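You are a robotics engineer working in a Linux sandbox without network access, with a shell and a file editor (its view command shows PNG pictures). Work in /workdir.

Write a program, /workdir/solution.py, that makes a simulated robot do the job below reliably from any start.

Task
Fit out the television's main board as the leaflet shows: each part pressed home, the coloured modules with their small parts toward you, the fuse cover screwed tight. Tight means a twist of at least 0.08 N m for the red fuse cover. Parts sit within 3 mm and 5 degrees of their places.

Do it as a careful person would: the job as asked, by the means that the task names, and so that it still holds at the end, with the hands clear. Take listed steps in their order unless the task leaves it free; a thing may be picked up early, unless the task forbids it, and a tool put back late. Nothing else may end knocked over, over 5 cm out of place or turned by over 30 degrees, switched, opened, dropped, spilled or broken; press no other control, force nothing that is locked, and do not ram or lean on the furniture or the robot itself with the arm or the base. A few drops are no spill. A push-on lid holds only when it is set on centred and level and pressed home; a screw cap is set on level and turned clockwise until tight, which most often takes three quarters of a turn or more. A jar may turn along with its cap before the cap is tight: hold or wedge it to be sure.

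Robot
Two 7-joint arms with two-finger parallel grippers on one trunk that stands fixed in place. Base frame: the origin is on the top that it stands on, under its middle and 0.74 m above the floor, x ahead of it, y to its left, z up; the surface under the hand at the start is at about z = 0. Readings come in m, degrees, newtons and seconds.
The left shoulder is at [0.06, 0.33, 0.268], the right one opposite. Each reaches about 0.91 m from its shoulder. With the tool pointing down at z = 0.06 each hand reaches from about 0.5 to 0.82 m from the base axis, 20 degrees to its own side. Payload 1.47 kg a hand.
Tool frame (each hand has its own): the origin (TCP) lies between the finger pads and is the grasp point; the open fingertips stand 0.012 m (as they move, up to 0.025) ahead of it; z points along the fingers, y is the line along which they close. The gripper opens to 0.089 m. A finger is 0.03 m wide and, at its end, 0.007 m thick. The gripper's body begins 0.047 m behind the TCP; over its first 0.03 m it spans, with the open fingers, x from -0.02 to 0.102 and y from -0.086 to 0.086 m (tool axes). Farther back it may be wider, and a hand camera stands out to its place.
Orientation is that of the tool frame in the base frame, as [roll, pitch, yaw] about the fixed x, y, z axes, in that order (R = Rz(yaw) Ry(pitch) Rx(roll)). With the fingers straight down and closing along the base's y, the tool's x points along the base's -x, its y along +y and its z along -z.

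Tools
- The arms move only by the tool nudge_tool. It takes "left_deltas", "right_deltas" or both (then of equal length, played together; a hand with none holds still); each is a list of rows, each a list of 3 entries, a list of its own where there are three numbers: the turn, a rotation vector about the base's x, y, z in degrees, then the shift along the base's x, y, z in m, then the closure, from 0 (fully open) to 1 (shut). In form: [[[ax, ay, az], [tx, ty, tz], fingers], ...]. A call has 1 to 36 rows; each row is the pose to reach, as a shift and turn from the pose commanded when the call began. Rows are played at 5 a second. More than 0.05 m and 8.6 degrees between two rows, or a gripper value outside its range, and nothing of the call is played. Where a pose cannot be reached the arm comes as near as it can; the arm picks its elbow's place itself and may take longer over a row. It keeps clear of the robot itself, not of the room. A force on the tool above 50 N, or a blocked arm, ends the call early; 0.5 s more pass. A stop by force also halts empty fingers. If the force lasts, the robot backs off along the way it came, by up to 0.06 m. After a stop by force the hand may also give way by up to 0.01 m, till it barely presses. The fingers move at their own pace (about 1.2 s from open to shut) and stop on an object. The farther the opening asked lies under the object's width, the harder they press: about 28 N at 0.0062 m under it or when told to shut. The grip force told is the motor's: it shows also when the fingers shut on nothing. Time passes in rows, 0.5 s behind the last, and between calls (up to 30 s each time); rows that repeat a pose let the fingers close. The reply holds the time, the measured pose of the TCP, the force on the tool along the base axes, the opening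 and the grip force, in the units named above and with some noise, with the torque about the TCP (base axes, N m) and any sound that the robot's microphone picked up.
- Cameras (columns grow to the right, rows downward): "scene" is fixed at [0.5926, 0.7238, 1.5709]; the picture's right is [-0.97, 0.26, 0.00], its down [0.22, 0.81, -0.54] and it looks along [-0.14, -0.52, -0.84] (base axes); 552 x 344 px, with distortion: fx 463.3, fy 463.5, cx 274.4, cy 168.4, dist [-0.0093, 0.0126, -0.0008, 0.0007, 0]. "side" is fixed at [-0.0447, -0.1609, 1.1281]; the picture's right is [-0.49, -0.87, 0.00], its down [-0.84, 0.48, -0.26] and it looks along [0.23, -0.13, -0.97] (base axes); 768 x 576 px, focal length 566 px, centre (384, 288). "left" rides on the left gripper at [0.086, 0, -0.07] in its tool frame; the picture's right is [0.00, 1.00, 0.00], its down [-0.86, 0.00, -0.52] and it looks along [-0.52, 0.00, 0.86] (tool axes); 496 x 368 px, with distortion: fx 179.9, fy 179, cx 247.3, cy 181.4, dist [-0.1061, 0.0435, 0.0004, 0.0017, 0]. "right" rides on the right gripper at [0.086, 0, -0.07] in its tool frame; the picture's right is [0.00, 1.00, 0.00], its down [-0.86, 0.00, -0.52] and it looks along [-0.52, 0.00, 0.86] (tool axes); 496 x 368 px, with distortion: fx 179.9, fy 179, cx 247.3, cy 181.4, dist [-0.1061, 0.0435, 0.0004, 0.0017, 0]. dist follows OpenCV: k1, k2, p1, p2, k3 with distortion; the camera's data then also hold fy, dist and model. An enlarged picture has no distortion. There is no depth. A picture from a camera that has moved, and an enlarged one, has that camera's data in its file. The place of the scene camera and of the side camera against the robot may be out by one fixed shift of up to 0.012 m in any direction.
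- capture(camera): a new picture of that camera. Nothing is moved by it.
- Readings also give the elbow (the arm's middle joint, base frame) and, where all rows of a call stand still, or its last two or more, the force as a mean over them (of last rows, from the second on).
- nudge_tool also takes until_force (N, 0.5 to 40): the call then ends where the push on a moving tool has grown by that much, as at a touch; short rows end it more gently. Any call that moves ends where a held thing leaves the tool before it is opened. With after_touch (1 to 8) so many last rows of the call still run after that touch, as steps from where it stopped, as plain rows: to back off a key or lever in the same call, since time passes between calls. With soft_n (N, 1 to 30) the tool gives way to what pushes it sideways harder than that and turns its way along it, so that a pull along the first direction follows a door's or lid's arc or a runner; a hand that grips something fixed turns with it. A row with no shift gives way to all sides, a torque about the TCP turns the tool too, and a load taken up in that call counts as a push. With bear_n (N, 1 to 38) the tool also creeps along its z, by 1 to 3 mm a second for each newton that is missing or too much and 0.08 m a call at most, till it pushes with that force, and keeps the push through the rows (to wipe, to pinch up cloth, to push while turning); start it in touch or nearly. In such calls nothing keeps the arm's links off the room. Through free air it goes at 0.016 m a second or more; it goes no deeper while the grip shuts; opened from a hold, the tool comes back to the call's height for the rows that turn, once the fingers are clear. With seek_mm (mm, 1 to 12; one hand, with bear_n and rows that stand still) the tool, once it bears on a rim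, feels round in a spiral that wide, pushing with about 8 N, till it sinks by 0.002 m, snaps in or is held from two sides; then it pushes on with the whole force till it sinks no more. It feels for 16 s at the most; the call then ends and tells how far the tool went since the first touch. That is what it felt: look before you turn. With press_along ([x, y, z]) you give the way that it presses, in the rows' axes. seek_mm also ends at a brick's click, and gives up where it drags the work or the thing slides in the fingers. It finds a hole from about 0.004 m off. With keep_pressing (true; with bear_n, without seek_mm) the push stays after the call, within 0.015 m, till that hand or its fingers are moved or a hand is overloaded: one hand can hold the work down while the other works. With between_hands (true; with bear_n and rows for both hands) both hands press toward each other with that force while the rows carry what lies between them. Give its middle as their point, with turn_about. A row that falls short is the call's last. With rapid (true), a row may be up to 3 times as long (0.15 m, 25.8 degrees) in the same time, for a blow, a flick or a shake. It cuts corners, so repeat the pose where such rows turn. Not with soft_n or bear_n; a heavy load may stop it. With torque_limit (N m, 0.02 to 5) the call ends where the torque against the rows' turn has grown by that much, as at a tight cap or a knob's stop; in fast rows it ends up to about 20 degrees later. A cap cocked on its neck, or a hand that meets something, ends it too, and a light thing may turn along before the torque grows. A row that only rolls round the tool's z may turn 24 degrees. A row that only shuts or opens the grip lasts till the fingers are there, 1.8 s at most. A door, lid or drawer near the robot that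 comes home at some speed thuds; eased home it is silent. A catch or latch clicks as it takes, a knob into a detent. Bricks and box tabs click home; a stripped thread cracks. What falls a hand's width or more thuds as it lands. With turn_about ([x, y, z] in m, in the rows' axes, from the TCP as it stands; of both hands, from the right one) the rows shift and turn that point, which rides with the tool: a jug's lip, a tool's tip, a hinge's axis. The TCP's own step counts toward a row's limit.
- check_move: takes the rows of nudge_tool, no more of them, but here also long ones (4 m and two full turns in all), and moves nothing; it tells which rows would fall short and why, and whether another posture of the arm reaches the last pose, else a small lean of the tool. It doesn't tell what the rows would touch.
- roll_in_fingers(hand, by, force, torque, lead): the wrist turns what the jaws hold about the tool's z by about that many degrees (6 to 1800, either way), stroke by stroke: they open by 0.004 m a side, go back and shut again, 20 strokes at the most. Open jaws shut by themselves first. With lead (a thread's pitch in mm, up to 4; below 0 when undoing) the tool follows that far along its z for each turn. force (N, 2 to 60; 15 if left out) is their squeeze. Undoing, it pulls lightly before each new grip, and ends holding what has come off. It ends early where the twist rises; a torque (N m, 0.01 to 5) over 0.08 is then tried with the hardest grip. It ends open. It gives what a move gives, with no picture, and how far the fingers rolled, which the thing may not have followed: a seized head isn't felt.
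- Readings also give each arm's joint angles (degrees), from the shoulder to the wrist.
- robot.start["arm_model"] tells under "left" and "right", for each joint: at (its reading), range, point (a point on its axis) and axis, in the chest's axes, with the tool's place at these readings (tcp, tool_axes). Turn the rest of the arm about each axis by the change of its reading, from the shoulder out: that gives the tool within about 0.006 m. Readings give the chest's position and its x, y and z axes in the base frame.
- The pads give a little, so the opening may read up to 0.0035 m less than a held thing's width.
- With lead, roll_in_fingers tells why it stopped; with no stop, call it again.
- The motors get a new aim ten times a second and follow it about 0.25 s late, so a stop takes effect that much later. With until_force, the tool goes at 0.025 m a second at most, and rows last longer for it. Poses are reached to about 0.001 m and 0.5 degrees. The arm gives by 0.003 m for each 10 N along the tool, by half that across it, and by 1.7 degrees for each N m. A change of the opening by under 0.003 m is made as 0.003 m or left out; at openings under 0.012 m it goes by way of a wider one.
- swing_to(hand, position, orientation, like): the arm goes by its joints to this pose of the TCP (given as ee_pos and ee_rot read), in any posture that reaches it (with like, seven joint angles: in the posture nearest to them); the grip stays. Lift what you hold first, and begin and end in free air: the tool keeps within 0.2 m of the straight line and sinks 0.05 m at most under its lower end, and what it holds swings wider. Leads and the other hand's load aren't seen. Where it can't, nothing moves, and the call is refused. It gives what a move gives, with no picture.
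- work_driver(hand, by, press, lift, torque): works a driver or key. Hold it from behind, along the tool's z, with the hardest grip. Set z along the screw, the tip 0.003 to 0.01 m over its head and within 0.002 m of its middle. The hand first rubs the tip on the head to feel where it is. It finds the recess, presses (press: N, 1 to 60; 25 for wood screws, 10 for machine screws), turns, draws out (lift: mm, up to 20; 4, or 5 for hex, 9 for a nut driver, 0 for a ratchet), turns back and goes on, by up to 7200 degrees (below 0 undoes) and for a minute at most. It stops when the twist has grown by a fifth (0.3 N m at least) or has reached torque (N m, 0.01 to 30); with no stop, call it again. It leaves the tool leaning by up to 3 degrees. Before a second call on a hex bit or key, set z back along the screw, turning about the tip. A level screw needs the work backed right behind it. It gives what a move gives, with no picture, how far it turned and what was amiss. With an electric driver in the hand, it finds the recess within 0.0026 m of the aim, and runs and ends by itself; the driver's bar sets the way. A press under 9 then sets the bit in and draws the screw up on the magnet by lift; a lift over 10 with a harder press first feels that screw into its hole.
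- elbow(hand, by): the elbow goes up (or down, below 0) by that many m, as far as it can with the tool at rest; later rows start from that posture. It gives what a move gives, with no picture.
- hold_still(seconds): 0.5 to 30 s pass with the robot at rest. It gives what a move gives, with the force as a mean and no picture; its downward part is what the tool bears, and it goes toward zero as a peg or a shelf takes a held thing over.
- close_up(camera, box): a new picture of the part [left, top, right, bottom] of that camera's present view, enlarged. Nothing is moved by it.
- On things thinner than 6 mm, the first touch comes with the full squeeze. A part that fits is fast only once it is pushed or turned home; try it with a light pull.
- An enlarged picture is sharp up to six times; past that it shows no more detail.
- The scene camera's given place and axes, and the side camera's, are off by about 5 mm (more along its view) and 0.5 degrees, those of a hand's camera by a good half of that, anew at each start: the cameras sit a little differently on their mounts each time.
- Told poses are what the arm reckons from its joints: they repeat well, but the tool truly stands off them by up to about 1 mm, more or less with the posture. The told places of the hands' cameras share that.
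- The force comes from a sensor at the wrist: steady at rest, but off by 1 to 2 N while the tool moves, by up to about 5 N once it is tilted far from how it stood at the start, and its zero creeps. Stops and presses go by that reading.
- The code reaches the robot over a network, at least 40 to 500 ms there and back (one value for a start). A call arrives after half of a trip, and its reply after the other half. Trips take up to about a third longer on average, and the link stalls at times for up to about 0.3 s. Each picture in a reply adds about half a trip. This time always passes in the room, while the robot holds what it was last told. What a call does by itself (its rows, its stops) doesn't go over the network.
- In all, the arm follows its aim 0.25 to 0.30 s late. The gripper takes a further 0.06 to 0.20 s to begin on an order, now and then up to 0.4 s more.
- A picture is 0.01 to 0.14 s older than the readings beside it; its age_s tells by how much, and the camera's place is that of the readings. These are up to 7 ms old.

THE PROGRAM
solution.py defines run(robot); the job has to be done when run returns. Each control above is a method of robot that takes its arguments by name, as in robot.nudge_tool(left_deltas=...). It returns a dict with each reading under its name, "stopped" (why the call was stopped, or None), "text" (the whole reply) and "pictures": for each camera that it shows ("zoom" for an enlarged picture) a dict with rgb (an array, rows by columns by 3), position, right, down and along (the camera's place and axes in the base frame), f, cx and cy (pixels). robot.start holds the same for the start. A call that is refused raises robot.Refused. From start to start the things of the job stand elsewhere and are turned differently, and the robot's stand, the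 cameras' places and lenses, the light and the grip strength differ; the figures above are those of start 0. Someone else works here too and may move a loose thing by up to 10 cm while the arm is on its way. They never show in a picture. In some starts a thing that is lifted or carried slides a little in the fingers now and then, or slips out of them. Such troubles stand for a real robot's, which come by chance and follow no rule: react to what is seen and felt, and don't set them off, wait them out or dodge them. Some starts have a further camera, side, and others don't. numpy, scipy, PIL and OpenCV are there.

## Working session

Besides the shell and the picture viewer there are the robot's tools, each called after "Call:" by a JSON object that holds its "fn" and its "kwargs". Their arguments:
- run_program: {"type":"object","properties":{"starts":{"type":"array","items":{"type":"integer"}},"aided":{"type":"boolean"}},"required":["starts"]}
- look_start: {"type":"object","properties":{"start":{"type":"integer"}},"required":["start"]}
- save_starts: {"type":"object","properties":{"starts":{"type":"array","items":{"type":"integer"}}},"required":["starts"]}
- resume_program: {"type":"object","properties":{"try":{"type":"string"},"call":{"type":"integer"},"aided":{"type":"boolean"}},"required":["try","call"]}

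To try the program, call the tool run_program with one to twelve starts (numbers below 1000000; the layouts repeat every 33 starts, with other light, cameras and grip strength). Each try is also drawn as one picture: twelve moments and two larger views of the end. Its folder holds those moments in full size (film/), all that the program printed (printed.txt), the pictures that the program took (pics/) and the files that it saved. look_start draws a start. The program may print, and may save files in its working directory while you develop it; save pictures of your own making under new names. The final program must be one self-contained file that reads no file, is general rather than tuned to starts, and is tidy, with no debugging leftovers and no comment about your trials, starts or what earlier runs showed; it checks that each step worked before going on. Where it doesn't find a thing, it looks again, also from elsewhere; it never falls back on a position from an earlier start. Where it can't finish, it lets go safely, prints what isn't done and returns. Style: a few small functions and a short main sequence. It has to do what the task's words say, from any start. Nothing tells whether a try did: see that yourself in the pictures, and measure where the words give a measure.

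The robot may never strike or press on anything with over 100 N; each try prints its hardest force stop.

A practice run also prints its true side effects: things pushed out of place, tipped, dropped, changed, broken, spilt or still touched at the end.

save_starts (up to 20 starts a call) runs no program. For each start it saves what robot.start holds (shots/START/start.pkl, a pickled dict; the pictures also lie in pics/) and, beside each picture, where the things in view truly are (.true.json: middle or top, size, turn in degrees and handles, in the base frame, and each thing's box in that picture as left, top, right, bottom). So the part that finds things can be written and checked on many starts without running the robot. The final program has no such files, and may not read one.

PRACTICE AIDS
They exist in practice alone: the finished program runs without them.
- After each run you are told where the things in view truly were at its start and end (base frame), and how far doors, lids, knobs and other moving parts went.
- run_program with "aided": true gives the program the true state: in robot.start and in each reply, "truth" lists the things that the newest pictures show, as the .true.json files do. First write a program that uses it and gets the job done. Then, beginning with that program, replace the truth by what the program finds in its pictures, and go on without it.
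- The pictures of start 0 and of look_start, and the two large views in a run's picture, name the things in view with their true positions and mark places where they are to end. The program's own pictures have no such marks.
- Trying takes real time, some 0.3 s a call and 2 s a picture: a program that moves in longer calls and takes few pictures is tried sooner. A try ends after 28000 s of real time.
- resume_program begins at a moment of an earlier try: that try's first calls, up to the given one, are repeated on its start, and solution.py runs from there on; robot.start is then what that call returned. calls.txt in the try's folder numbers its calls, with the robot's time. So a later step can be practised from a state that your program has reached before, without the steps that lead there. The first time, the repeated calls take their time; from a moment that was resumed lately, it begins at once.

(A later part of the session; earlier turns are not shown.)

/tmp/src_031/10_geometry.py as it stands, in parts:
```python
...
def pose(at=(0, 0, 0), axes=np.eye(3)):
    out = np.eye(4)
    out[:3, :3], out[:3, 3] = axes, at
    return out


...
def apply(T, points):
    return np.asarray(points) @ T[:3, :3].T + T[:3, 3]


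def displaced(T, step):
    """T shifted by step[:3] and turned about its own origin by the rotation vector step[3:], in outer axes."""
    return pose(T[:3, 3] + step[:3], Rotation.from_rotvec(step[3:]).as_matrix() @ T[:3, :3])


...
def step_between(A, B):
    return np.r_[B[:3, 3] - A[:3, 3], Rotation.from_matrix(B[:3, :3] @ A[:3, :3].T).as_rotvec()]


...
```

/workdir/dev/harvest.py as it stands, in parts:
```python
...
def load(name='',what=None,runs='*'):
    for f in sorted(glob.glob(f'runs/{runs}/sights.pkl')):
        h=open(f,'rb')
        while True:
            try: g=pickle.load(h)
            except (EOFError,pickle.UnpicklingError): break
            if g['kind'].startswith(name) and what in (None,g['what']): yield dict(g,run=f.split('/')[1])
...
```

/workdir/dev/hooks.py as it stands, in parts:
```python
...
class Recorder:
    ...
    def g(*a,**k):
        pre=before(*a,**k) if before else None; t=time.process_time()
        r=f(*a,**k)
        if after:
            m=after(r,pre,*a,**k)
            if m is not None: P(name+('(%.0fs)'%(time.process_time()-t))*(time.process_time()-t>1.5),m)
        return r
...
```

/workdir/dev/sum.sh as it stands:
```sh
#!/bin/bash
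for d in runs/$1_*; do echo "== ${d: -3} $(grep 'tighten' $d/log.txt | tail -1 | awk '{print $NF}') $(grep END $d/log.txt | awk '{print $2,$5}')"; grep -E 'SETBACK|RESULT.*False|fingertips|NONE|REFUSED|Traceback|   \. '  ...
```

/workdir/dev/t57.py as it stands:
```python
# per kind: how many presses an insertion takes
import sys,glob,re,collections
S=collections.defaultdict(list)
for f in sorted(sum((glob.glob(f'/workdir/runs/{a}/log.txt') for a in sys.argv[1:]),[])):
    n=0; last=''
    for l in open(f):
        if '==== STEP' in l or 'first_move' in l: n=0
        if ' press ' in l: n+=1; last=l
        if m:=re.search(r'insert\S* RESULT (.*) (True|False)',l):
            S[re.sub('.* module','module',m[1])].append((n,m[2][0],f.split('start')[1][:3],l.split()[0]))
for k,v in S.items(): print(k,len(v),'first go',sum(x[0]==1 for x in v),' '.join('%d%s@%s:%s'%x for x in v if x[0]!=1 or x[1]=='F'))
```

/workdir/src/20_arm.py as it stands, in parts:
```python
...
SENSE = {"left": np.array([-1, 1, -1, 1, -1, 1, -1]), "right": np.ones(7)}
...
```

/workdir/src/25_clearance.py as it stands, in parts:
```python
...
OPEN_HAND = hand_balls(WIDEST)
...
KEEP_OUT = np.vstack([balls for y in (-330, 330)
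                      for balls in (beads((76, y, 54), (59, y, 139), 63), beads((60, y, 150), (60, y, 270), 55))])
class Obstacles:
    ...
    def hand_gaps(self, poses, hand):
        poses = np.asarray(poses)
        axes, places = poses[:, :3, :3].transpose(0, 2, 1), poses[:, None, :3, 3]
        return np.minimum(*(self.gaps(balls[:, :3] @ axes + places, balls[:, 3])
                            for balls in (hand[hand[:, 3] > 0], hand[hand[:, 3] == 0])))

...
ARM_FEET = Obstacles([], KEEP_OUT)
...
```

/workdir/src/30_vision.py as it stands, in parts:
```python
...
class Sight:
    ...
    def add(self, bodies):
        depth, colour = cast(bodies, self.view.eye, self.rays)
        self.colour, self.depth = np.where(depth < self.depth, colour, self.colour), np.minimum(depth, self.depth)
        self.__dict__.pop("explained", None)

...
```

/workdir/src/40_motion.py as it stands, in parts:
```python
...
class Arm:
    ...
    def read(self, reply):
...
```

Call:
{"fn": "run_program", "kwargs": {"starts": [470,471,472,473,474,475,476,477]}}

```text
start 470: the program ran to its end; ended at 2962 s after 1688 calls; force stops 0; side effects: none; picture: runs/033_start470/film.png
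truly, at the start (base frame, m): copper shield can middle [0.523, 0.238, 0.027], turned -64.0 degrees; copper shield can middle [0.323, 0.328, 0.027], turned -166.0 degrees; red plug-in module middle [0.347, 0.142, 0.032], turned -90.0 degrees; yellow plug-in module middle [0.287, 0.228, 0.032], turned -90.0 degrees; blue plug-in module middle [0.407, 0.228, 0.032], turned -90.0 degrees; green plug-in module middle [0.407, 0.142, 0.032], turned -90.0 degrees; white plug-in module middle [0.347, 0.228, 0.032], turned -90.0 degrees; tuner module middle [0.598, 0.161, 0.009], turned 85.0 degrees; orange relay middle [0.225, -0.595, 0.009], turned -86.0 degrees; orange relay middle [0.234, -0.249, 0.009], turned 175.0 degrees; flyback transformer middle [0.118, -0.562, 0.016], turned -83.0 degrees; power transformer middle [0.24, -0.497, 0.021], turned 74.0 degrees; smoothing capacitor middle [0.524, -0.283, 0.012], turned -112.0 degrees; smoothing capacitor middle [0.529, -0.354, 0.012], turned -2.0 degrees; heat sink middle [0.49, -0.117, 0.009], turned -134.0 degrees; heat sink middle [0.507, -0.578, 0.009], turned -91.0 degrees
truly, at the end (base frame, m): copper shield can middle [0.365, -0.095, 0.055], turned -90.0 degrees; copper shield can middle [0.365, -0.018, 0.055], turned 90.0 degrees; red plug-in module middle [0.432, -0.015, 0.054], turned -90.0 degrees; yellow plug-in module middle [0.432, -0.082, 0.054], turned -90.0 degrees; blue plug-in module middle [0.432, -0.149, 0.054], turned -90.0 degrees; green plug-in module middle [0.365, -0.018, 0.054], turned -90.0 degrees; white plug-in module middle [0.365, -0.095, 0.054], turned -90.0 degrees; tuner module middle [0.294, -0.02, 0.053], turned 90.0 degrees; orange relay middle [0.294, -0.132, 0.047],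 turned 90.0 degrees; orange relay middle [0.294, -0.085, 0.047], turned -90.0 degrees; flyback transformer middle [0.432, -0.268, 0.059], turned 89.0 degrees; power transformer middle [0.294, -0.258, 0.052], turned -90.0 degrees; smoothing capacitor middle [0.365, -0.27, 0.049], turned 161.0 degrees; smoothing capacitor middle [0.365, -0.218, 0.049], turned -1.0 degrees; heat sink middle [0.432, -0.21, 0.045], turned 90.0 degrees; heat sink middle [0.365, -0.162, 0.045], turned 90.0 degrees

start 471: the program ran to its end; ended at 2843 s after 1610 calls; force stops 0; side effects: none; picture: runs/033_start471/film.png
truly, at the start (base frame, m): long fuse middle [0.187, -0.325, 0.022], turned -90.0 degrees; copper shield can middle [0.394, 0.371, 0.027], turned -27.0 degrees; copper shield can middle [0.387, 0.502, 0.027], turned -118.0 degrees; red plug-in module middle [0.247, 0.342, 0.032], turned -90.0 degrees; yellow plug-in module middle [0.187, 0.428, 0.032], turned -90.0 degrees; blue plug-in module middle [0.307, 0.428, 0.032], turned -90.0 degrees; green plug-in module middle [0.307, 0.342, 0.032], turned -90.0 degrees; white plug-in module middle [0.247, 0.428, 0.032], turned -90.0 degrees; tuner module middle [0.256, 0.515, 0.009], turned 167.0 degrees; orange relay middle [0.225, -0.268, 0.015], turned 122.0 degrees; orange relay middle [0.218, -0.141, 0.009], turned 47.0 degrees; flyback transformer middle [0.397, 0.096, 0.016], turned 72.0 degrees; power transformer middle [0.381, -0.297, 0.018], turned 36.0 degrees; smoothing capacitor middle [0.503, -0.339, 0.012], turned 60.0 degrees; smoothing capacitor middle [0.377, -0.162, 0.012], turned 163.0 degrees; heat sink middle [0.108, 0.063, 0.009], turned 31.0 degrees
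truly, at the end (base frame, m): long fuse middle [0.194, 0.015, 0.046], turned -117.0 degrees; copper shield can middle [0.265, 0.105, 0.055], turned -90.0 degrees; copper shield can middle [0.265, 0.182, 0.055], turned -90.0 degrees; red plug-in module middle [0.332, 0.185, 0.054], turned -90.0 degrees; yellow plug-in module middle [0.332, 0.118, 0.054], turned -89.0 degrees; blue plug-in module middle [0.332, 0.051, 0.054], turned -89.0 degrees; green plug-in module middle [0.265, 0.182, 0.054], turned -89.0 degrees; white plug-in module middle [0.265, 0.105, 0.054], turned -90.0 degrees; tuner module middle [0.194, 0.181, 0.053], turned -90.0 degrees; orange relay middle [0.194, 0.068, 0.047], turned -90.0 degrees; orange relay middle [0.194, 0.115, 0.047], turned 90.0 degrees; flyback transformer middle [0.332, -0.068, 0.059], turned 91.0 degrees; power transformer middle [0.194, -0.058, 0.052], turned 90.0 degrees; smoothing capacitor middle [0.265, -0.07, 0.049], turned 30.0 degrees; smoothing capacitor middle [0.265, -0.018, 0.049], turned 120.0 degrees; heat sink middle [0.332, -0.01, 0.045], turned 90.0 degrees

start 472: the program ran to its end; ended at 2725 s after 1741 calls; force stops 0; side effects: none; picture: runs/033_start472/film.png
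truly, at the start (base frame, m): copper shield can middle [0.519, 0.222, 0.027], turned -69.0 degrees; copper shield can middle [0.153, 0.017, 0.027], turned 3.0 degrees; red plug-in module middle [0.347, 0.142, 0.032], turned -90.0 degrees; yellow plug-in module middle [0.287, 0.228, 0.032], turned -90.0 degrees; blue plug-in module middle [0.407, 0.228, 0.032], turned -90.0 degrees; green plug-in module middle [0.407, 0.142, 0.032], turned -90.0 degrees; white plug-in module middle [0.347, 0.228, 0.032], turned -90.0 degrees; tuner module middle [0.185, -0.21, 0.009], turned 79.0 degrees; orange relay middle [0.427, -0.342, 0.009], turned 177.0 degrees; orange relay middle [0.311, -0.616, 0.009], turned -92.0 degrees; flyback transformer middle [0.463, -0.512, 0.016], turned -148.0 degrees; power transformer middle [0.507, -0.276, 0.018], turned 44.0 degrees; smoothing capacitor middle [0.212, -0.312, 0.012], turned 155.0 degrees; smoothing capacitor middle [0.575, -0.454, 0.012], turned -31.0 degrees; heat sink middle [0.48, -0.379, 0.009], turned 156.0 degrees; heat sink middle [0.429, -0.628, 0.009], turned 66.0 degrees
truly, at the end (base frame, m): copper shield can middle [0.365, -0.018, 0.055], turned -90.0 degrees; copper shield can middle [0.365, -0.095, 0.055], turned 90.0 degrees; red plug-in module middle [0.432, -0.015, 0.054], turned -90.0 degrees; yellow plug-in module middle [0.432, -0.082, 0.054], turned -91.0 degrees; blue plug-in module middle [0.432, -0.149, 0.054], turned -90.0 degrees; green plug-in module middle [0.365, -0.018, 0.054], turned -90.0 degrees; white plug-in module middle [0.365, -0.095, 0.054], turned -90.0 degrees; tuner module middle [0.294, -0.02, 0.053], turned 89.0 degrees; orange relay middle [0.294, -0.085, 0.047], turned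 -90.0 degrees; orange relay middle [0.294, -0.132, 0.047], turned 90.0 degrees; flyback transformer middle [0.432, -0.268, 0.059], turned 90.0 degrees; power transformer middle [0.294, -0.258, 0.052], turned -90.0 degrees; smoothing capacitor middle [0.365, -0.218, 0.049], turned 142.0 degrees; smoothing capacitor middle [0.365, -0.27, 0.049], turned -32.0 degrees; heat sink middle [0.432, -0.21, 0.045], turned 90.0 degrees; heat sink middle [0.365, -0.162, 0.045], turned 90.0 degrees

start 473: the program ran to its end; ended at 3365 s after 1679 calls; force stops 1, the hardest at 50 N; side effects: none; picture: runs/033_start473/film.png
truly, at the start (base frame, m): long fuse middle [0.287, -0.325, 0.022], turned -90.0 degrees; copper shield can middle [0.134, 0.187, 0.027], turned -54.0 degrees; copper shield can middle [0.513, 0.024, 0.027], turned 156.0 degrees; red plug-in module middle [0.347, 0.342, 0.032], turned -90.0 degrees; yellow plug-in module middle [0.287, 0.428, 0.032], turned -90.0 degrees; blue plug-in module middle [0.407, 0.428, 0.032], turned -90.0 degrees; green plug-in module middle [0.407, 0.342, 0.032], turned -90.0 degrees; white plug-in module middle [0.347, 0.428, 0.032], turned -90.0 degrees; tuner module middle [0.208, 0.094, 0.009], turned 121.0 degrees; orange relay middle [0.337, -0.159, 0.009], turned 103.0 degrees; orange relay middle [0.195, -0.111, 0.009], turned 27.0 degrees; flyback transformer middle [0.256, -0.154, 0.016], turned 1.0 degrees; power transformer middle [0.197, -0.408, 0.018], turned -152.0 degrees; smoothing capacitor middle [0.584, -0.236, 0.012], turned 36.0 degrees; smoothing capacitor middle [0.22, -0.014, 0.012], turned -154.0 degrees; heat sink middle [0.463, -0.348, 0.009], turned 90.0 degrees
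truly, at the end (base frame, m): long fuse middle [0.294, 0.015, 0.046], turned -58.0 degrees; copper shield can middle [0.365, 0.182, 0.055], turned -90.0 degrees; copper shield can middle [0.365, 0.105, 0.055], turned 90.0 degrees; red plug-in module middle [0.432, 0.186, 0.054], turned -90.0 degrees; yellow plug-in module middle [0.432, 0.118, 0.054], turned -90.0 degrees; blue plug-in module middle [0.432, 0.051, 0.054], turned -89.0 degrees; green plug-in module middle [0.365, 0.182, 0.054], turned -90.0 degrees; white plug-in module middle [0.365, 0.105, 0.054], turned -89.0 degrees; tuner module middle [0.294, 0.18, 0.053], turned 90.0 degrees; orange relay middle [0.294, 0.068, 0.047], turned 90.0 degrees; orange relay middle [0.294, 0.115, 0.047], turned -90.0 degrees; flyback transformer middle [0.432, -0.068, 0.059], turned -90.0 degrees; power transformer middle [0.294, -0.058, 0.052], turned -90.0 degrees; smoothing capacitor middle [0.365, -0.07, 0.049], turned 65.0 degrees; smoothing capacitor middle [0.365, -0.018, 0.049], turned 60.0 degrees; heat sink middle [0.365, 0.038, 0.045], turned 90.0 degrees

start 474: the program ran to its end; ended at 2775 s after 1671 calls; force stops 1, the hardest at 50 N; side effects: none; picture: runs/033_start474/film.png
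truly, at the start (base frame, m): copper shield can middle [0.444, -0.1, 0.027], turned -49.0 degrees; copper shield can middle [0.439, 0.11, 0.027], turned 140.0 degrees; red plug-in module middle [0.297, 0.092, 0.032], turned -90.0 degrees; yellow plug-in module middle [0.237, 0.178, 0.032], turned -90.0 degrees; blue plug-in module middle [0.357, 0.178, 0.032], turned -90.0 degrees; green plug-in module middle [0.357, 0.092, 0.032], turned -90.0 degrees; white plug-in module middle [0.297, 0.178, 0.032], turned -90.0 degrees; tuner module middle [0.545, 0.16, 0.009], turned 12.0 degrees; orange relay middle [0.394, -0.45, 0.009], turned 132.0 degrees; orange relay middle [0.2, -0.392, 0.009], turned -81.0 degrees; flyback transformer middle [0.454, -0.234, 0.016], turned -59.0 degrees; power transformer middle [0.155, -0.491, 0.018], turned 142.0 degrees; smoothing capacitor middle [0.453, -0.456, 0.012], turned -89.0 degrees; smoothing capacitor middle [0.232, -0.635, 0.013], turned -85.0 degrees; heat sink middle [0.502, -0.615, 0.009], turned -176.0 degrees; heat sink middle [0.051, -0.587, 0.009], turned 146.0 degrees
truly, at the end (base frame, m): copper shield can middle [0.315, -0.145, 0.055], turned -90.0 degrees; copper shield can middle [0.315, -0.068, 0.055], turned 90.0 degrees; red plug-in module middle [0.382, -0.065, 0.054], turned -90.0 degrees; yellow plug-in module middle [0.382, -0.132, 0.054], turned -90.0 degrees; blue plug-in module middle [0.382, -0.199, 0.054], turned -90.0 degrees; green plug-in module middle [0.315, -0.068, 0.054], turned -90.0 degrees; white plug-in module middle [0.315, -0.145, 0.054], turned -90.0 degrees; tuner module middle [0.244, -0.07, 0.053], turned 90.0 degrees; orange relay middle [0.244, -0.182, 0.047], turned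 90.0 degrees; orange relay middle [0.243, -0.135, 0.047], turned -90.0 degrees; flyback transformer middle [0.382, -0.318, 0.059], turned 89.0 degrees; power transformer middle [0.244, -0.308, 0.052], turned 90.0 degrees; smoothing capacitor middle [0.315, -0.268, 0.049], turned 120.0 degrees; smoothing capacitor middle [0.315, -0.32, 0.049], turned -59.0 degrees; heat sink middle [0.382, -0.26, 0.045], turned -90.0 degrees; heat sink middle [0.315, -0.212, 0.045], turned 90.0 degrees

start 475: the program ran to its end; ended at 3445 s after 1829 calls; force stops 0; side effects: none; picture: runs/033_start475/film.png
truly, at the start (base frame, m): long fuse middle [0.287, -0.375, 0.022], turned -90.0 degrees; copper shield can middle [0.507, 0.129, 0.027], turned 151.0 degrees; copper shield can middle [0.166, 0.367, 0.027], turned -42.0 degrees; red plug-in module middle [0.347, 0.292, 0.032], turned -90.0 degrees; yellow plug-in module middle [0.287, 0.378, 0.032], turned -90.0 degrees; blue plug-in module middle [0.407, 0.378, 0.032], turned -90.0 degrees; green plug-in module middle [0.407, 0.292, 0.032], turned -90.0 degrees; white plug-in module middle [0.347, 0.378, 0.032], turned -90.0 degrees; tuner module middle [0.492, 0.358, 0.009], turned 166.0 degrees; orange relay middle [0.502, -0.12, 0.009], turned -104.0 degrees; orange relay middle [0.519, -0.184, 0.009], turned 52.0 degrees; flyback transformer middle [0.456, -0.323, 0.016], turned 94.0 degrees; power transformer middle [0.352, -0.421, 0.022], turned 34.0 degrees; smoothing capacitor middle [0.494, 0.004, 0.012], turned -39.0 degrees; smoothing capacitor middle [0.624, -0.282, 0.012], turned 2.0 degrees; heat sink middle [0.531, -0.059, 0.009], turned -81.0 degrees
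truly, at the end (base frame, m): long fuse middle [0.294, -0.035, 0.046], turned -30.0 degrees; copper shield can middle [0.365, 0.055, 0.055], turned 90.0 degrees; copper shield can middle [0.365, 0.132, 0.055], turned -90.0 degrees; red plug-in module middle [0.432, 0.135, 0.054], turned -89.0 degrees; yellow plug-in module middle [0.432, 0.068, 0.054], turned -89.0 degrees; blue plug-in module middle [0.432, 0.001, 0.054], turned -90.0 degrees; green plug-in module middle [0.365, 0.132, 0.054], turned -90.0 degrees; white plug-in module middle [0.365, 0.055, 0.054], turned -90.0 degrees; tuner module middle [0.294, 0.13, 0.053], turned -90.0 degrees; orange relay middle [0.294, 0.065, 0.047], turned -90.0 degrees; orange relay middle [0.294, 0.018, 0.047], turned 90.0 degrees; flyback transformer middle [0.432, -0.118, 0.059], turned -90.0 degrees; power transformer middle [0.294, -0.108, 0.052], turned 90.0 degrees; smoothing capacitor middle [0.365, -0.068, 0.049], turned -118.0 degrees; smoothing capacitor middle [0.365, -0.12, 0.049], turned 30.0 degrees; heat sink middle [0.432, -0.06, 0.045], turned -90.0 degrees

start 476: the program ran to its end; ended at 3411 s after 1873 calls; force stops 0; side effects: none; picture: runs/033_start476/film.png
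truly, at the start (base frame, m): long fuse middle [0.287, -0.425, 0.022], turned -90.0 degrees; copper shield can middle [0.55, 0.289, 0.027], turned 101.0 degrees; copper shield can middle [0.229, 0.209, 0.027], turned -143.0 degrees; red plug-in module middle [0.347, 0.242, 0.032], turned -90.0 degrees; yellow plug-in module middle [0.287, 0.328, 0.032], turned -90.0 degrees; blue plug-in module middle [0.407, 0.328, 0.032], turned -90.0 degrees; green plug-in module middle [0.407, 0.242, 0.032], turned -90.0 degrees; white plug-in module middle [0.347, 0.328, 0.032], turned -90.0 degrees; tuner module middle [0.507, 0.163, 0.009], turned 173.0 degrees; orange relay middle [0.543, -0.344, 0.009], turned 80.0 degrees; orange relay middle [0.2, -0.208, 0.009], turned -6.0 degrees; flyback transformer middle [0.187, -0.013, 0.016], turned 60.0 degrees; power transformer middle [0.639, -0.328, 0.018], turned 84.0 degrees; smoothing capacitor middle [0.504, -0.254, 0.012], turned 134.0 degrees; smoothing capacitor middle [0.54, -0.194, 0.012], turned -116.0 degrees; heat sink middle [0.169, -0.325, 0.009], turned -135.0 degrees
truly, at the end (base frame, m): long fuse middle [0.294, -0.085, 0.046], turned -30.0 degrees; copper shield can middle [0.365, 0.082, 0.055], turned 90.0 degrees; copper shield can middle [0.365, 0.005, 0.055], turned -90.0 degrees; red plug-in module middle [0.432, 0.085, 0.054], turned -91.0 degrees; yellow plug-in module middle [0.432, 0.018, 0.054], turned -90.0 degrees; blue plug-in module middle [0.432, -0.049, 0.054], turned -91.0 degrees; green plug-in module middle [0.365, 0.082, 0.054], turned -91.0 degrees; white plug-in module middle [0.365, 0.005, 0.054], turned -90.0 degrees; tuner module middle [0.294, 0.08, 0.053], turned -90.0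 degrees; orange relay middle [0.294, -0.032, 0.047], turned 90.0 degrees; orange relay middle [0.294, 0.015, 0.047], turned 90.0 degrees; flyback transformer middle [0.432, -0.168, 0.059], turned -90.0 degrees; power transformer middle [0.294, -0.158, 0.052], turned 90.0 degrees; smoothing capacitor middle [0.365, -0.17, 0.049], turned 32.0 degrees; smoothing capacitor middle [0.365, -0.118, 0.049], turned -123.0 degrees; heat sink middle [0.365, -0.062, 0.045], turned -90.0 degrees

start 477: the program ran to its end; ended at 3114 s after 1708 calls; force stops 0; side effects: none; picture: runs/033_start477/film.png
truly, at the start (base frame, m): long fuse middle [0.287, -0.325, 0.022], turned -90.0 degrees; copper shield can middle [0.637, 0.424, 0.027], turned 64.0 degrees; copper shield can middle [0.529, 0.516, 0.027], turned 144.0 degrees; red plug-in module middle [0.347, 0.342, 0.032], turned -90.0 degrees; yellow plug-in module middle [0.287, 0.428, 0.032], turned -90.0 degrees; blue plug-in module middle [0.407, 0.428, 0.032], turned -90.0 degrees; green plug-in module middle [0.407, 0.342, 0.032], turned -90.0 degrees; white plug-in module middle [0.347, 0.428, 0.032], turned -90.0 degrees; tuner module middle [0.314, 0.333, 0.03], turned -90.0 degrees; orange relay middle [0.135, 0.0, 0.009], turned 26.0 degrees; orange relay middle [0.154, -0.267, 0.009], turned 32.0 degrees; flyback transformer middle [0.527, -0.067, 0.016], turned 135.0 degrees; power transformer middle [0.218, 0.093, 0.018], turned 149.0 degrees; smoothing capacitor middle [0.41, -0.469, 0.012], turned -53.0 degrees; smoothing capacitor middle [0.39, -0.415, 0.012], turned 99.0 degrees; heat sink middle [0.152, -0.11, 0.009], turned 141.0 degrees
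truly, at the end (base frame, m): long fuse middle [0.294, 0.015, 0.046], turned -58.0 degrees; copper shield can middle [0.365, 0.105, 0.055], turned 90.0 degrees; copper shield can middle [0.365, 0.182, 0.055], turned 90.0 degrees; red plug-in module middle [0.432, 0.185, 0.054], turned -90.0 degrees; yellow plug-in module middle [0.432, 0.118, 0.055], turned -90.0 degrees; blue plug-in module middle [0.432, 0.051, 0.054], turned -91.0 degrees; green plug-in module middle [0.365, 0.182, 0.054], turned -90.0 degrees; white plug-in module middle [0.365, 0.105, 0.054], turned -90.0 degrees; tuner module middle [0.294, 0.18, 0.053], turned -90.0 degrees; orange relay middle [0.294, 0.115, 0.047], turned -90.0 degrees; orange relay middle [0.294, 0.068, 0.047], turned -90.0 degrees; flyback transformer middle [0.432, -0.068, 0.059], turned 91.0 degrees; power transformer middle [0.294, -0.058, 0.052], turned -90.0 degrees; smoothing capacitor middle [0.365, -0.07, 0.049], turned 83.0 degrees; smoothing capacitor middle [0.365, -0.018, 0.049], turned -2.0 degrees; heat sink middle [0.365, 0.038, 0.045], turned -90.0 degrees
```

```bash
cd /workdir; export OMP_NUM_THREADS=1; bash dev/sum.sh 033 14; cat runs/033*/printed.txt; python3 dev/t70.py '033*'
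```

```text
== 470 True 2962 2273
 477 797 REFUSED swing_to it found no way there; nothing moved
 477 797 SETBACK swing_to was refused: it found no way there; nothing moved
1025 1745 SETBACK the capacitor isn't where it was
== 471 True 2843 2198
== 472 True 2725 2206
 484 703 SETBACK the flyback transformer slipped out of the fingers
1005 1505 SETBACK the capacitor slipped out of the fingers
== 473 True 3365 2397
 755 1433 . nudge_tool stopped in row 3 (left hand): the force on the tool passed its limit at 50 []
== 474 True 2775 2161
 314 494 . nudge_tool stopped in row 3 (left hand): the force on the tool passed its limit at 50 []
== 475 True 3444 2534
1267 2326 insert(2s) RESULT tuner False
1292 2370 press_with_fingertips True
1390 2559 SETBACK the relay isn't where it was
1750 3316 SETBACK the right arm didn't arrive: None
== 476 True 3411 2505
 603 1031 SETBACK the left hand fell short
 651 1120 SETBACK the left hand fell short
 698 1206 SETBACK the right hand fell short
 733 1263 SETBACK the right hand fell short
 775 1349 SETBACK the left hand fell short
 854 1491 SETBACK the heat sink isn't where it was
 894 1564 SETBACK the left arm can't get there: no clear way
 894 1564 SETBACK the left arm can't get there: no clear way
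== 477 True 3113 2326
 739 1287 SETBACK the heat sink isn't where it was
module 40 first go 40 
flyback transformer 8 first go 8 
heat sink 16 first go 15 2T@477:678
shield can 16 first go 16 
capacitor 16 first go 16 
tuner 8 first go 7 2F@475:1267
relay 16 first go 15 3T@474:1346
fuse 8 first go 7 3T@477:1511
power transformer 8 first go 8 
nudge flyback t 033472 z 103 moved   1 lands   2 [ 192 -465]
nudge capacitor 033472 z  84 moved   0 lands  21 [-192   42]
033_start470 568n:s2(o46)
033_start471 
033_start472 1662n:l0(o58) 1663n:l0(o44)
033_start473 
033_start474 
033_start475 1462n:LINKs2 1463n:LINKs2
033_start476 
033_start477 
```

```bash
cd /workdir; export OMP_NUM_THREADS=1; sed -n '/^ [5-9][0-9][0-9]/p' runs/033_start476/log.txt | sed 's/  */ /g' | cut -c1-170 | grep -v "survey\|press \|touch_down\|line_up" | head -70; python3 - <<'E'
import pickle
f=open('/workdir/runs/033_start476/rec.pkl','rb')
for n in range(780):
    name,kw,r=pickle.load(f)
    if n in (603,651,698,733,775): print(n,[l for l in r['text'].split('\n')[19:]], kw[list(kw)[0]][-1])
E
python3 dev/t64.py 033_start476 600-603 648-651 695-698 730-733 772-775
```

```text
 500 854 inspect(2s) heat sink [ 443 -400 9] -> [ 442.5 -399.7 9.9] z[-82 -57 1] y[ 57 -82 0] (hea:0.64)
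 500 854 first_move right stopovers 1 cost 4.2 lean 30/60 w 32.0 open 46/46 tool [-25.1 0. 31.5] to [ 489. -440.5 0. ]
 514 883 take sup 0.69 0.69 refined [-0.7 0.3 0.2 0.1 -0.4 0.2] opening 32.0
 527 901 check_hold sup 0.50 0.51 change [-0.1 0.5 0.7 -0.2 -1.4 0.1] z[ 0 -3 100] 
 544 930 inspect(2s) heat sink [ 489 -440 17] -> [ 489.8 -441.6 17.3] z[ 0 0 100] y[100 -2 0] (hea:0.63)
 544 930 first_move right stopovers 0 cost 1.4 lean 15/15 w 18.0 open 32/32 tool [-0. 5.6 37.9] to [ 432.4 -110.3 29.1]
 552 947 take sup 0.73 0.73 refined [-0.2 0.3 0.9 0.3 0.2 0.6] opening 17.9
 562 962 check_hold sup 0.59 0.60 change [-0.1 0.4 -0.3 0.3 0. -0.1] z[ 1 0 100] 
 583 992 looks_seated True sup 0.71 misfit [0.5 0.1 0.5] 
 583 992 insert(2s) RESULT heat sink True
 583 992 ==== STEP 5 heat sink
 594 1010 inspect(2s) heat sink [ 170 -326 10] -> [ 168.7 -325.6 9. ] z[-71 71 1] y[71 71 0] (hea:0.64)
 594 1010 first_move left stopovers 2 cost 3.5 lean 45/45 w 34.0 open 48/48 tool [25.6 17.1 17. ] to [ 161.3 -114.4 9. ]
 603 1031 SETBACK the left hand fell short
 603 1031 FORGET heat sink [ 169. -326. 9.] carry
 633 1083 inspect(8s) heat sink [ 171 -326 11] -> [ 169.1 -326.1 8.6] z[-71 70 -1] y[70 71 -2] (hea:0.70 hea:0.40 hea*:0.47)
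 642 1099 inspect(3s) heat sink [ 169 -326 9] -> [ 169.3 -325.7 8.2] z[-70 71 -2] y[71 70 -1] (hea:0.54)
 642 1099 first_move left stopovers 2 cost 3.2 lean 16/15 w 34.0 open 48/48 tool [27.4 7.3 17. ] to [155.1 -91.2 9. ]
 651 1120 SETBACK the left hand fell short
 651 1120 FORGET heat sink [ 169. -326. 8.] carry
 680 1172 inspect(8s) heat sink [ 170 -323 9] -> [ 169.3 -326.3 8.4] z[-71 70 -2] y[-70 -71 2] (hea:0.64 hea:0.41 hea*:0.41)
 688 1188 inspect(3s) heat sink [ 169 -326 8] -> [ 169. -325.3 9. ] z[-70 71 0] y[-71 -70 0] (hea:0.57)
 688 1188 first_move right stopovers 2 cost 5.2 lean 45/45 w 32.0 open 46/46 tool [-26.2 0. -0.7] to [169.9 -42.7 9. ]
 698 1206 SETBACK the right hand fell short
 698 1206 FORGET heat sink [ 169. -325. 9.] carry
 715 1231 inspect(2s) heat sink [ 167 -324 10] -> [ 168.9 -325.5 9.3] z[-71 71 0] y[71 71 0] (hea:0.64)
 725 1246 inspect(2s) heat sink [ 169 -326 9] -> [ 168.9 -325.5 9.2] z[-70 71 0] y[71 70 0] (hea:0.62)
 725 1246 first_move right stopovers 2 cost 5.4 lean 30/30 w 32.0 open 46/46 tool [27.7 -0. 1. ] to [170.1 37.3 9. ]
 733 1263 SETBACK the right hand fell short
 733 1263 FORGET heat sink [ 169. -326. 9.] carry
 756 1313 inspect(18s) heat sink [ 169 -324 11] -> [ 168.6 -326. 8.9] z[-71 70 0] y[70 71 -1] (hea:0.52 hea*:0.52)
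 766 1330 inspect(3s) heat sink [ 169 -326 9] -> [ 168.9 -325.4 8.7] z[-69 72 -1] y[72 69 1] (hea:0.46 hea*:0.44)
 766 1330 first_move left stopovers 2 cost 3.4 lean 14/15 w 34.0 open 48/48 tool [27.4 7.3 17. ] to [155.3 -11.2 9. ]
 775 1349 SETBACK the left hand fell short
 775 1349 FORGET heat sink [ 169. -325. 9.] carry
 790 1372 inspect(3s) heat sink [ 170 -325 9] -> [ 169.1 -325.4 8.7] z[-69 72 -1] y[72 69 1] (hea:0.49 hea*:0.26)
 800 1388 inspect(3s) heat sink [ 169 -325 9] -> [ 169.3 -325.6 7.9] z[-70 72 -2] y[-72 -70 1] (hea:0.52 hea*:0.52)
 800 1388 first_move right stopovers 2 cost 4.8 lean 44/45 w 32.0 open 46/46 tool [-24.1 0. -7.1] to [187.3 100.3 9. ]
 813 1414 take sup 0.74 0.75 refined [ 0.9 -0.3 1.7 -0.2 1.9 0.9] opening 32.3
 824 1434 check_hold sup 0.51 0.54 change [-0. 0. 0.7 0.2 -0. -0.2] z[-100 0 0] 
 842 1466 inspect(2s) heat sink [170 101 11] -> [169.6 100.5 9.6] z[-100 1 1] y[ -1 -100 0] (hea:0.61)
 842 1466 first_move right stopovers 1 cost 4.2 lean 30/60 w 32.0 open 46/46 tool [-22.5 0. 30. ] to [169.8 -99.7 0. ]
 854 1491 SETBACK the heat sink isn't where it was
 854 1491 FORGET heat sink [170. 100. 10.] carry
 873 1521 inspect(2s) heat sink [ 98 134 8] -> [ 97.9 133.1 9.8] z[-100 -1 1] y[ -1 100 0] (hea:0.63)
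 883 1537 inspect(2s) heat sink [ 98 133 10] -> [ 98. 132.8 10.1] z[-100 -1 1] y[ 1 -100 0] (hea:0.65)
 883 1537 first_move left stopovers 1 cost 4.4 lean 59/30 w 32.0 open 46/46 tool [-21.1 0. 41.6] to [170. -19.7 0. ]
 893 1560 take sup 0.54 0.52 refined [-1.5 -0.3 -0.5 2.2 -4. -0.1] opening 32.0
 894 1564 SETBACK the left arm can't get there: no clear way
 894 1564 move_on left stopovers 1 cost 0.7 lean 64/30 w 32.0 open 0/46 tool [-21.8 0. 41.7] to [170.1 20.3 0. ]
 894 1564 SETBACK the left arm can't get there: no clear way
 894 1564 move_on left stopovers 1 cost 0.7 lean 64/30 w 32.0 open 0/46 tool [-21.8 0. 41.7] to [190.2 40.3 0. ]
 906 1605 check_hold sup 0.59 0.65 change [ 1.2 -0.1 -1.2 -0.2 -1. -0.3] z[ 1 -2 100] 
 923 1636 inspect(2s) heat sink [190 40 19] -> [189.2 40.4 17.2] z[ 0 0 100] y[-86 -51 0] (hea:0.67)
 923 1636 first_move left stopovers 0 cost 0.9 lean 0/0 w 18.0 open 32/32 tool [-0. -0. 40.1] to [365.4 -62.2 29.1]
 932 1654 take sup 0.73 0.73 refined [ 0.6 -0.3 1. -0.1 -0.4 0.3] opening 17.9
 940 1667 check_hold sup 0.65 0.67 change [ 1.2 0.3 -0.3 -0.3 0.4 -0.1] z[ 1 1 100] 
 958 1695 looks_seated True sup 0.78 misfit [0.2 0.8 0.5] 
 958 1695 insert(3s) RESULT heat sink True
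 958 1695 ==== STEP 6 white module
 967 1711 inspect(2s) white mod [347 328 32] -> [347. 328.6 32.6] z[ 0 0 100] y[ 0 100 0] (whi:0.73)
 967 1711 first_move left stopovers 0 cost 1.7 lean 0/0 w 12.0 open 26/26 tool [-0. -0. 62.] to [365.6 5. 29.1]
 978 1735 take sup 0.78 0.79 refined [-0.5 -0.5 1. -0. -0.1 0.1] opening 12.2
 989 1751 check_hold sup 0.58 0.58 change [-0.6 -0.3 0.2 0.5 0. 0.1] z[ 1 0 100] 
603 ['chest position: [0.0001, 0.0001, 0.2678]', 'chest axes: [[1.0, 0.0, 0.0], [0.0, 1.0, 0.0], [0.0, 0.0, 1.0]]'] [[-0.19019166105096086, 0.15758211821039847, 0.0505811769015734], [-0.00018116536815179773, 0.0005699710006010217, -0.09129778534866195], 0.46006749156355453]
651 ['chest position: [0.0001, 0.0001, 0.2678]', 'chest axes: [[1.0, 0.0, 0.0], [0.0, 1.0, 0.0], [0.0, 0.0, 1.0]]'] [[0.07054762975950143, 0.08473467748727713, 0.1040057927079044], [0.0016307584582135881, -0.0011772009126810867, -0.09765143547247539], 0.46006749156355453]
698 ['chest position: [0.0001, 0.0001, 0.2678]', 'chest axes: [[1.0, 0.0, 0.0], [0.0, 1.0, 0.0], [0.0, 0.0, 1.0]]'] [[0.04188456667571272, -0.0686102785575031, -0.06273329579357215], [-0.0010037789010177711, -0.0004648426422885765, -0.0921835000145148], 0.4825646794150732]
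733 ['chest position: [0.0001, 0.0001, 0.2678]', 'chest axes: [[1.0, 0.0, 0.0], [0.0, 1.0, 0.0], [0.0, 0.0, 1.0]]'] [[-0.025746911533601962, 0.022773526726675576, -0.17788270373146103], [-0.00048181719045550797, -0.0003481890078064209, -0.09486099219163363], 0.4825646794150732]
775 ['chest position: [0.0001, 0.0001, 0.2678]', 'chest axes: [[1.0, 0.0, 0.0], [0.0, 1.0, 0.0], [0.0, 0.0, 1.0]]'] [[0.17964569745169062, -0.049991504323357694, -0.16262894517433452], [0.0006349366546241353, -0.0005208855352646369, -0.09768594251573696], 0.46006749156355453]
600 nudge l [ 181 -314  144] q [-48  34 -26  98 -44  40  99] F [ 0 -1  0] o 89.0 {}  
602 nudge l [ 181 -314  144] q [-48  34 -26  98 -44  40  99] F [ 0 -1  0] o 48.3 {}  
603 nudge l [ 181 -314   96] q [-48  40 -27  99 -46  35 104] F [ 0 -1  0] o 48.3 {}  
648 nudge l [ 172 -319  147] q [ -63   36  -18   86   -3   51 -119] F [0 0 0] o 48.3 {}  
650 nudge l [ 173 -319  147] q [ -63   36  -18   86   -3   51 -119] F [0 0 0] o 48.3 {}  
651 nudge l [ 173 -318  111] q [ -63   38  -17   88   -3   46 -118] F [0 0 0] o 48.3 {}  
695 nudge r [ 182 -337  145] q [  79   67 -111  154   37  116  146] F [0 0 0] o 89.0 {}  
697 nudge r [ 182 -337  145] q [  79   67 -111  154   37  116  146] F [0 0 0] o 46.1 {}  
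698 nudge r [ 182 -338   98] q [  77   66 -101  157   45  110  146] F [0 0 0] o 46.1 {}  
730 nudge r [ 180 -336  147] q [  94   76 -125  162   39  113  -28] F [-1  0  1] o 89.0 {}  
732 nudge r [ 180 -336  147] q [  94   76 -125  162   39  113  -28] F [-1  0  1] o 46.1 {}  
733 nudge r [ 180 -336  104] q [  95   74 -116  166   47  107  -28] F [0 0 0] o 46.1 {}  
772 nudge l [ 173 -320  146] q [ -64   37  -17   83   -2   53 -119] F [ 0 -1  0] o 48.3 {}  
774 nudge l [ 173 -320  146] q [ -64   37  -17   83   -2   53 -119] F [ 0 -1  0] o 48.3 {}  
775 nudge l [ 174 -320  112] q [ -64   39  -17   85   -2   49 -119] F [0 0 0] o 48.3 {}  
```

```bash
cd /workdir; export OMP_NUM_THREADS=1; ls -la dev/bound*.pkl; grep -l "bound" dev/*.py; grep -c "fell short" runs/0[23]*/log.txt | grep -v ":0"; cat > dev/t75.py <<'E'
# poses at which the robot held the hand back, with the keep-out model's gap
from core import *
import glob,re
for d in sorted(glob.glob('runs/02[5-9]*')+glob.glob('runs/03*')):
    try: L=open(d+'/log.txt').read()
    except: continue
    want=[int(x) for x in re.findall(r'^ *(\d+) +\d+ SETBACK the \w+ hand fell short',L,re.M)]
    if not want: continue
    try: f=open(d+'/rec.pkl','rb')
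    except: continue
    last={}
    for n in range(max(want)+1):
        name,kw,r=pickle.load(f)
        if isinstance(r,str) or name=='close_up': continue
        if n in want:
            s='left' if 'left_deltas' in kw else 'right'
            P=lambda r:pose(r[s+'_ee_pos'],Rotation.from_euler('xyz',r[s+'_ee_rot'],degrees=True).as_matrix())
            T=P(r); row=kw[s+'_deltas'][-1]; goal=displaced(P(last),np.r_[row[1],np.radians(row[0])])
            c=apply(T,OPEN_HAND[:,:3]); dd=cdist(c,KEEP_OUT[:,:3])-OPEN_HAND[:,3:]-KEEP_OUT[:,3]; i,j=np.unravel_index(dd.argmin(),dd.shape)
            print(d[5:],n,s,(T[:3,3]*1e3).round(),'x',T[:3,0],'z',T[:3,2],'gap stop %.0f goal %.0f'%tuple(1e3*ARM_FEET.hand_gaps([T,goal],OPEN_HAND)),(OPEN_HAND[i]*1e3).round(),(KEEP_OUT[j]*1e3).round(),np.round(r[s+'_joint angles']*SENSE[s]))
        last=r
E
python3 dev/t75.py | sed 's/  */ /g'
```

```text
-rw-r--r-- 1 agent agent 214271 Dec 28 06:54 dev/bound.pkl
-rw-r--r-- 1 agent agent  57194 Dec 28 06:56 dev/bound2.pkl
dev/t24.py
runs/025_start366/log.txt:1
runs/025_start370/log.txt:3
runs/025_start391/log.txt:2
runs/028_start443/log.txt:1
runs/033_start476/log.txt:5
025_start366 1138 left [601. -65. 39.] x [-0.36 -0.63 0.69] z [-0.35 -0.59 -0.73] gap stop 40 goal 40 [16. 51. 12. 0.] [ 76. -330. 54. 63.] [-20. 60. -6. 65. -41. 69. 117.]
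025_start370 1022 left [651. 181. 40.] x [ 0.5 0.87 -0.01] z [ 0.01 -0.01 -1. ] gap stop 40 goal 40 [ 0. -66. -52. 20.] [ 76. 330. 54. 63.] [-26. 40. 14. 93. -13. 48. -66.]
025_start370 1056 left [606. 189. 39.] x [ 0.44 -0.75 0.49] z [ 0.26 -0.41 -0.87] gap stop 40 goal 40 [ 0. 66. -52. 20.] [ 76. 330. 54. 63.] [ 14. 30. -27. 122. -39. 14. 88.]
025_start370 1136 left [634. 191. 52.] x [ 0.24 -0.15 0.96] z [ 0.83 -0.48 -0.29] gap stop 40 goal 40 [ 0. 0. -150. 42.] [ 76. 330. 54. 63.] [ -31. 34. 23. 131. -155. 62. 160.]
025_start391 1077 left [155. 342. 100.] x [-0.48 -0.16 0.86] z [-0.82 -0.27 -0.5 ] gap stop 12 goal 5 [16. 44. 12. 0.] [ 68. 330. 96. 63.] [-70. -57. 93. 152. 29. 99. 133.]
025_start391 1174 right [549. 259. 145.] x [0.94 0. 0.33] z [ 0.33 -0. -0.94] gap stop 40 goal 40 [ -43. 0. -106. 19.] [ 60. 330. 230. 55.] [-116. -77. 119. 20. 44. 79. 47.]
028_start443 548 left [ 180. -314. 98.] x [-0.5 -0.5 0.71] z [-0.49 -0.51 -0.71] gap stop 10 goal 3 [16. 51. 12. 0.] [ 68. -330. 96. 63.] [-48. 39. -28. 100. -46. 34. 104.]
033_start476 603 left [ 181. -314. 96.] x [-0.5 -0.5 0.71] z [-0.51 -0.5 -0.7 ] gap stop 12 goal 5 [16. 51. 12. 0.] [ 68. -330. 96. 63.] [-48. 40. -27. 99. -46. 35. 104.]
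033_start476 651 left [ 173. -318. 111.] x [ 0.69 0.67 -0.27] z [-0.18 -0.2 -0.96] gap stop 4 goal -1 [-16. -51. 12. 0.] [ 68. -330. 96. 63.] [ -63. 38. -17. 88. -3. 46. -118.]
033_start476 698 right [ 182. -338. 98.] x [-0.49 0.5 0.71] z [-0.5 0.5 -0.7] gap stop 7 goal -0 [ 16. -51. 12. 0.] [ 68. -330. 96. 63.] [ 77. 66. -101. 157. 45. 110. 146.]
033_start476 733 right [ 180. -336. 104.] x [ 0.61 -0.61 -0.5 ] z [-0.36 0.35 -0.87] gap stop 6 goal -2 [-16. 51. 12. 0.] [ 68. -330. 96. 63.] [ 95. 74. -116. 166. 47. 107. -28.]
033_start476 775 left [ 174. -320. 112.] x [ 0.7 0.67 -0.25] z [-0.18 -0.18 -0.97] gap stop 4 goal -1 [-16. -51. 12. 0.] [ 68. -330. 96. 63.] [ -64. 39. -17. 85. -2. 49. -119.]
```

```bash
cd /workdir; export OMP_NUM_THREADS=1; cat > dev/t76.py <<'E'
# tool poses that the robot did reach near the arms' feet, with the keep-out model's gap
from core import *
import glob,re
rows=[]
for d in sorted(glob.glob('runs/02[5-9]*')+glob.glob('runs/03*')):
    try: f=open(d+'/rec.pkl','rb')
    except: continue
    last=None; n=-1
    while True:
        try: name,kw,r=pickle.load(f); n+=1
        except EOFError: break
        if isinstance(r,str) or name=='close_up': continue
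        if name=='nudge_tool' and last is not None:
            s='left' if 'left_deltas' in kw else 'right'
            P=lambda r:pose(r[s+'_ee_pos'],Rotation.from_euler('xyz',r[s+'_ee_rot'],degrees=True).as_matrix())
            A,B=P(last),P(r)
            if np.linalg.norm(step_between(A,B)[:3])>5e-3 and np.hypot(B[0,3]-.06,abs(B[1,3])-.33)<.3:
                Ts=[displaced(A,step_between(A,B)*t) for t in np.linspace(0,1,9)]; g=ARM_FEET.hand_gaps(Ts,OPEN_HAND); T=Ts[g.argmin()]
                if g.min()<0.013:
                    c=apply(T,OPEN_HAND[:,:3]); dd=cdist(c,KEEP_OUT[:,:3])-OPEN_HAND[:,3:]-KEEP_OUT[:,3]; i,j=np.unravel_index(dd.argmin(),dd.shape)
                    rows.append((g.min(),d[5:].replace('_start',':'),n,s[0],(OPEN_HAND[i]*1e3).round().astype(int),(c[i]*1e3).round().astype(int)))
        last=r
seen=set()
for r in sorted(rows,key=lambda r:r[0]):
    key=(r[1],r[2]//25)
    if key not in seen: seen.add(key); print('%.0f'%(r[0]*1e3),*r[1:])
E
timeout 560 python3 dev/t76.py | sed 's/  */ /g' | head -60; sed -n 1,30p dev/t24.py | cut -c1-200
```

```text
-0 031:461 1560 r [ 16 -51 12 0] [ 131 -360 58]
2 032:462 1183 r [16 51 12 0] [ 111 -385 56]
2 025:386 809 r [ 0 -66 -52 20] [133 272 79]
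3 027:436 1018 r [ 0 66 -52 20] [ 145 -380 57]
3 029:448 1771 l [-16 51 12 0] [ 137 -303 54]
3 032:469 1068 r [ 0 66 -52 20] [ 145 -382 57]
4 029:453 930 l [ 0 66 -52 20] [ 123 -261 80]
4 033:476 651 l [-16 -51 12 0] [ 124 -294 103]
4 033:476 775 l [-16 -51 12 0] [ 125 -296 103]
5 029:450 1275 l [ 0 -66 -52 20] [ 131 -393 81]
5 033:476 810 r [ 16 -51 12 0] [ 135 -364 55]
5 029:450 1273 l [ 0 -66 -52 20] [ 131 -393 81]
6 031:458 1486 l [ 0 -50 -77 20] [ 96 -246 73]
6 033:476 734 r [-16 51 12 0] [ 130 -359 101]
7 026:412 1408 r [ 0 -66 -52 20] [150 380 57]
7 033:476 698 r [ 16 -51 12 0] [ 131 -360 101]
8 029:451 1007 r [ 0 -66 -52 20] [ 166 -345 58]
9 031:454 1630 r [ 89 -4 -74 22] [161 331 105]
9 028:441 1190 l [ 0 66 -52 20] [ 132 -397 84]
10 028:443 548 l [16 51 12 0] [ 129 -292 100]
10 028:442 659 l [ 16 65 -19 0] [ 124 -275 61]
11 031:454 1866 l [ 0 -66 -52 20] [ 113 -255 155]
12 033:476 603 l [16 51 12 0] [ 131 -291 99]
12 029:448 618 l [ 0 66 -52 20] [ 145 -390 80]
12 025:391 1077 l [16 44 12 0] [124 378 108]
12 027:435 1041 l [16 51 12 0] [ 131 -279 57]
13 032:468 1184 l [16 51 12 0] [ 131 -278 57]
13 031:460 465 l [ 0 66 -52 20] [ 141 -399 69]
from core import *
import re,collections
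D=[d for f in glob.glob('runs/020*/probe.pkl') for d in pickle.load(open(f,'rb'))]
print(len(D),collections.Counter((d[1],(re.search(r'row \d+: ([^;]*)',d[5]) or [0,d[5][:40]])[1]) for d in D))
pts=[]
for side,which,q,op,goals,text in D:
    m=re.search(r'\(row (\d+): ([^;]*); short by ([\d.]+) m',text)
    if not m or 'meet' not in m[2] or int(m[1])<3: continue
    k=int(m[1])-1; T=goals[k].copy(); T[:3,3]+=unit(goals[0][:3,3]-goals[k][:3,3])*float(m[3]); pts.append((side,which,op,T,m[2],float(m[3])))
pickle.dump(pts,open('dev/bound.pkl','wb'))
im=np.full((900,1800,3),255,np.uint8)
for side,which,op,T,why,short in pts:
    sg=1 if side=='left' else -1; c=np.array([[.06,.33*sg,0],[0,0,0],[.06,-.33*sg,0]][which]); h=moved(T,hand_balls(op)); r=np.linalg.norm(h[:,:2]-c[:2],axis=1)-h[:,3]
    i=r.argmin(); kind=0 if h[i,3]==0 else 1 if i in (len(BODY_BALLS)-1,len(BODY_BALLS)-2) else 2
    cv2.circle(im,(int(which*600+r[i]*3500),int(880-h[i,2]*3000)),3,[(0,0,255),(0,160,0),(255,0,0)][kind],-1)
for w in range(3):
    for r in range(0,170,20): cv2.line(im,(int(w*600+r*3.5),0),(int(w*600+r*3.5),900),(200,200,200)); cv2.putText(im,str(r),(int(w*600+r*3.5),12),0,.4,(0,0,0))
for z in range(0,300,20): cv2.line(im,(0,880-3*z),(1800,880-3*z),(200,200,200)); cv2.putText(im,str(z),(0,880-3*z),0,.4,(0,0,0))
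cv2.imwrite('dev/m.png',im); print(len(pts),np.percentile([p[5] for p in pts],[5,50,95]))
```

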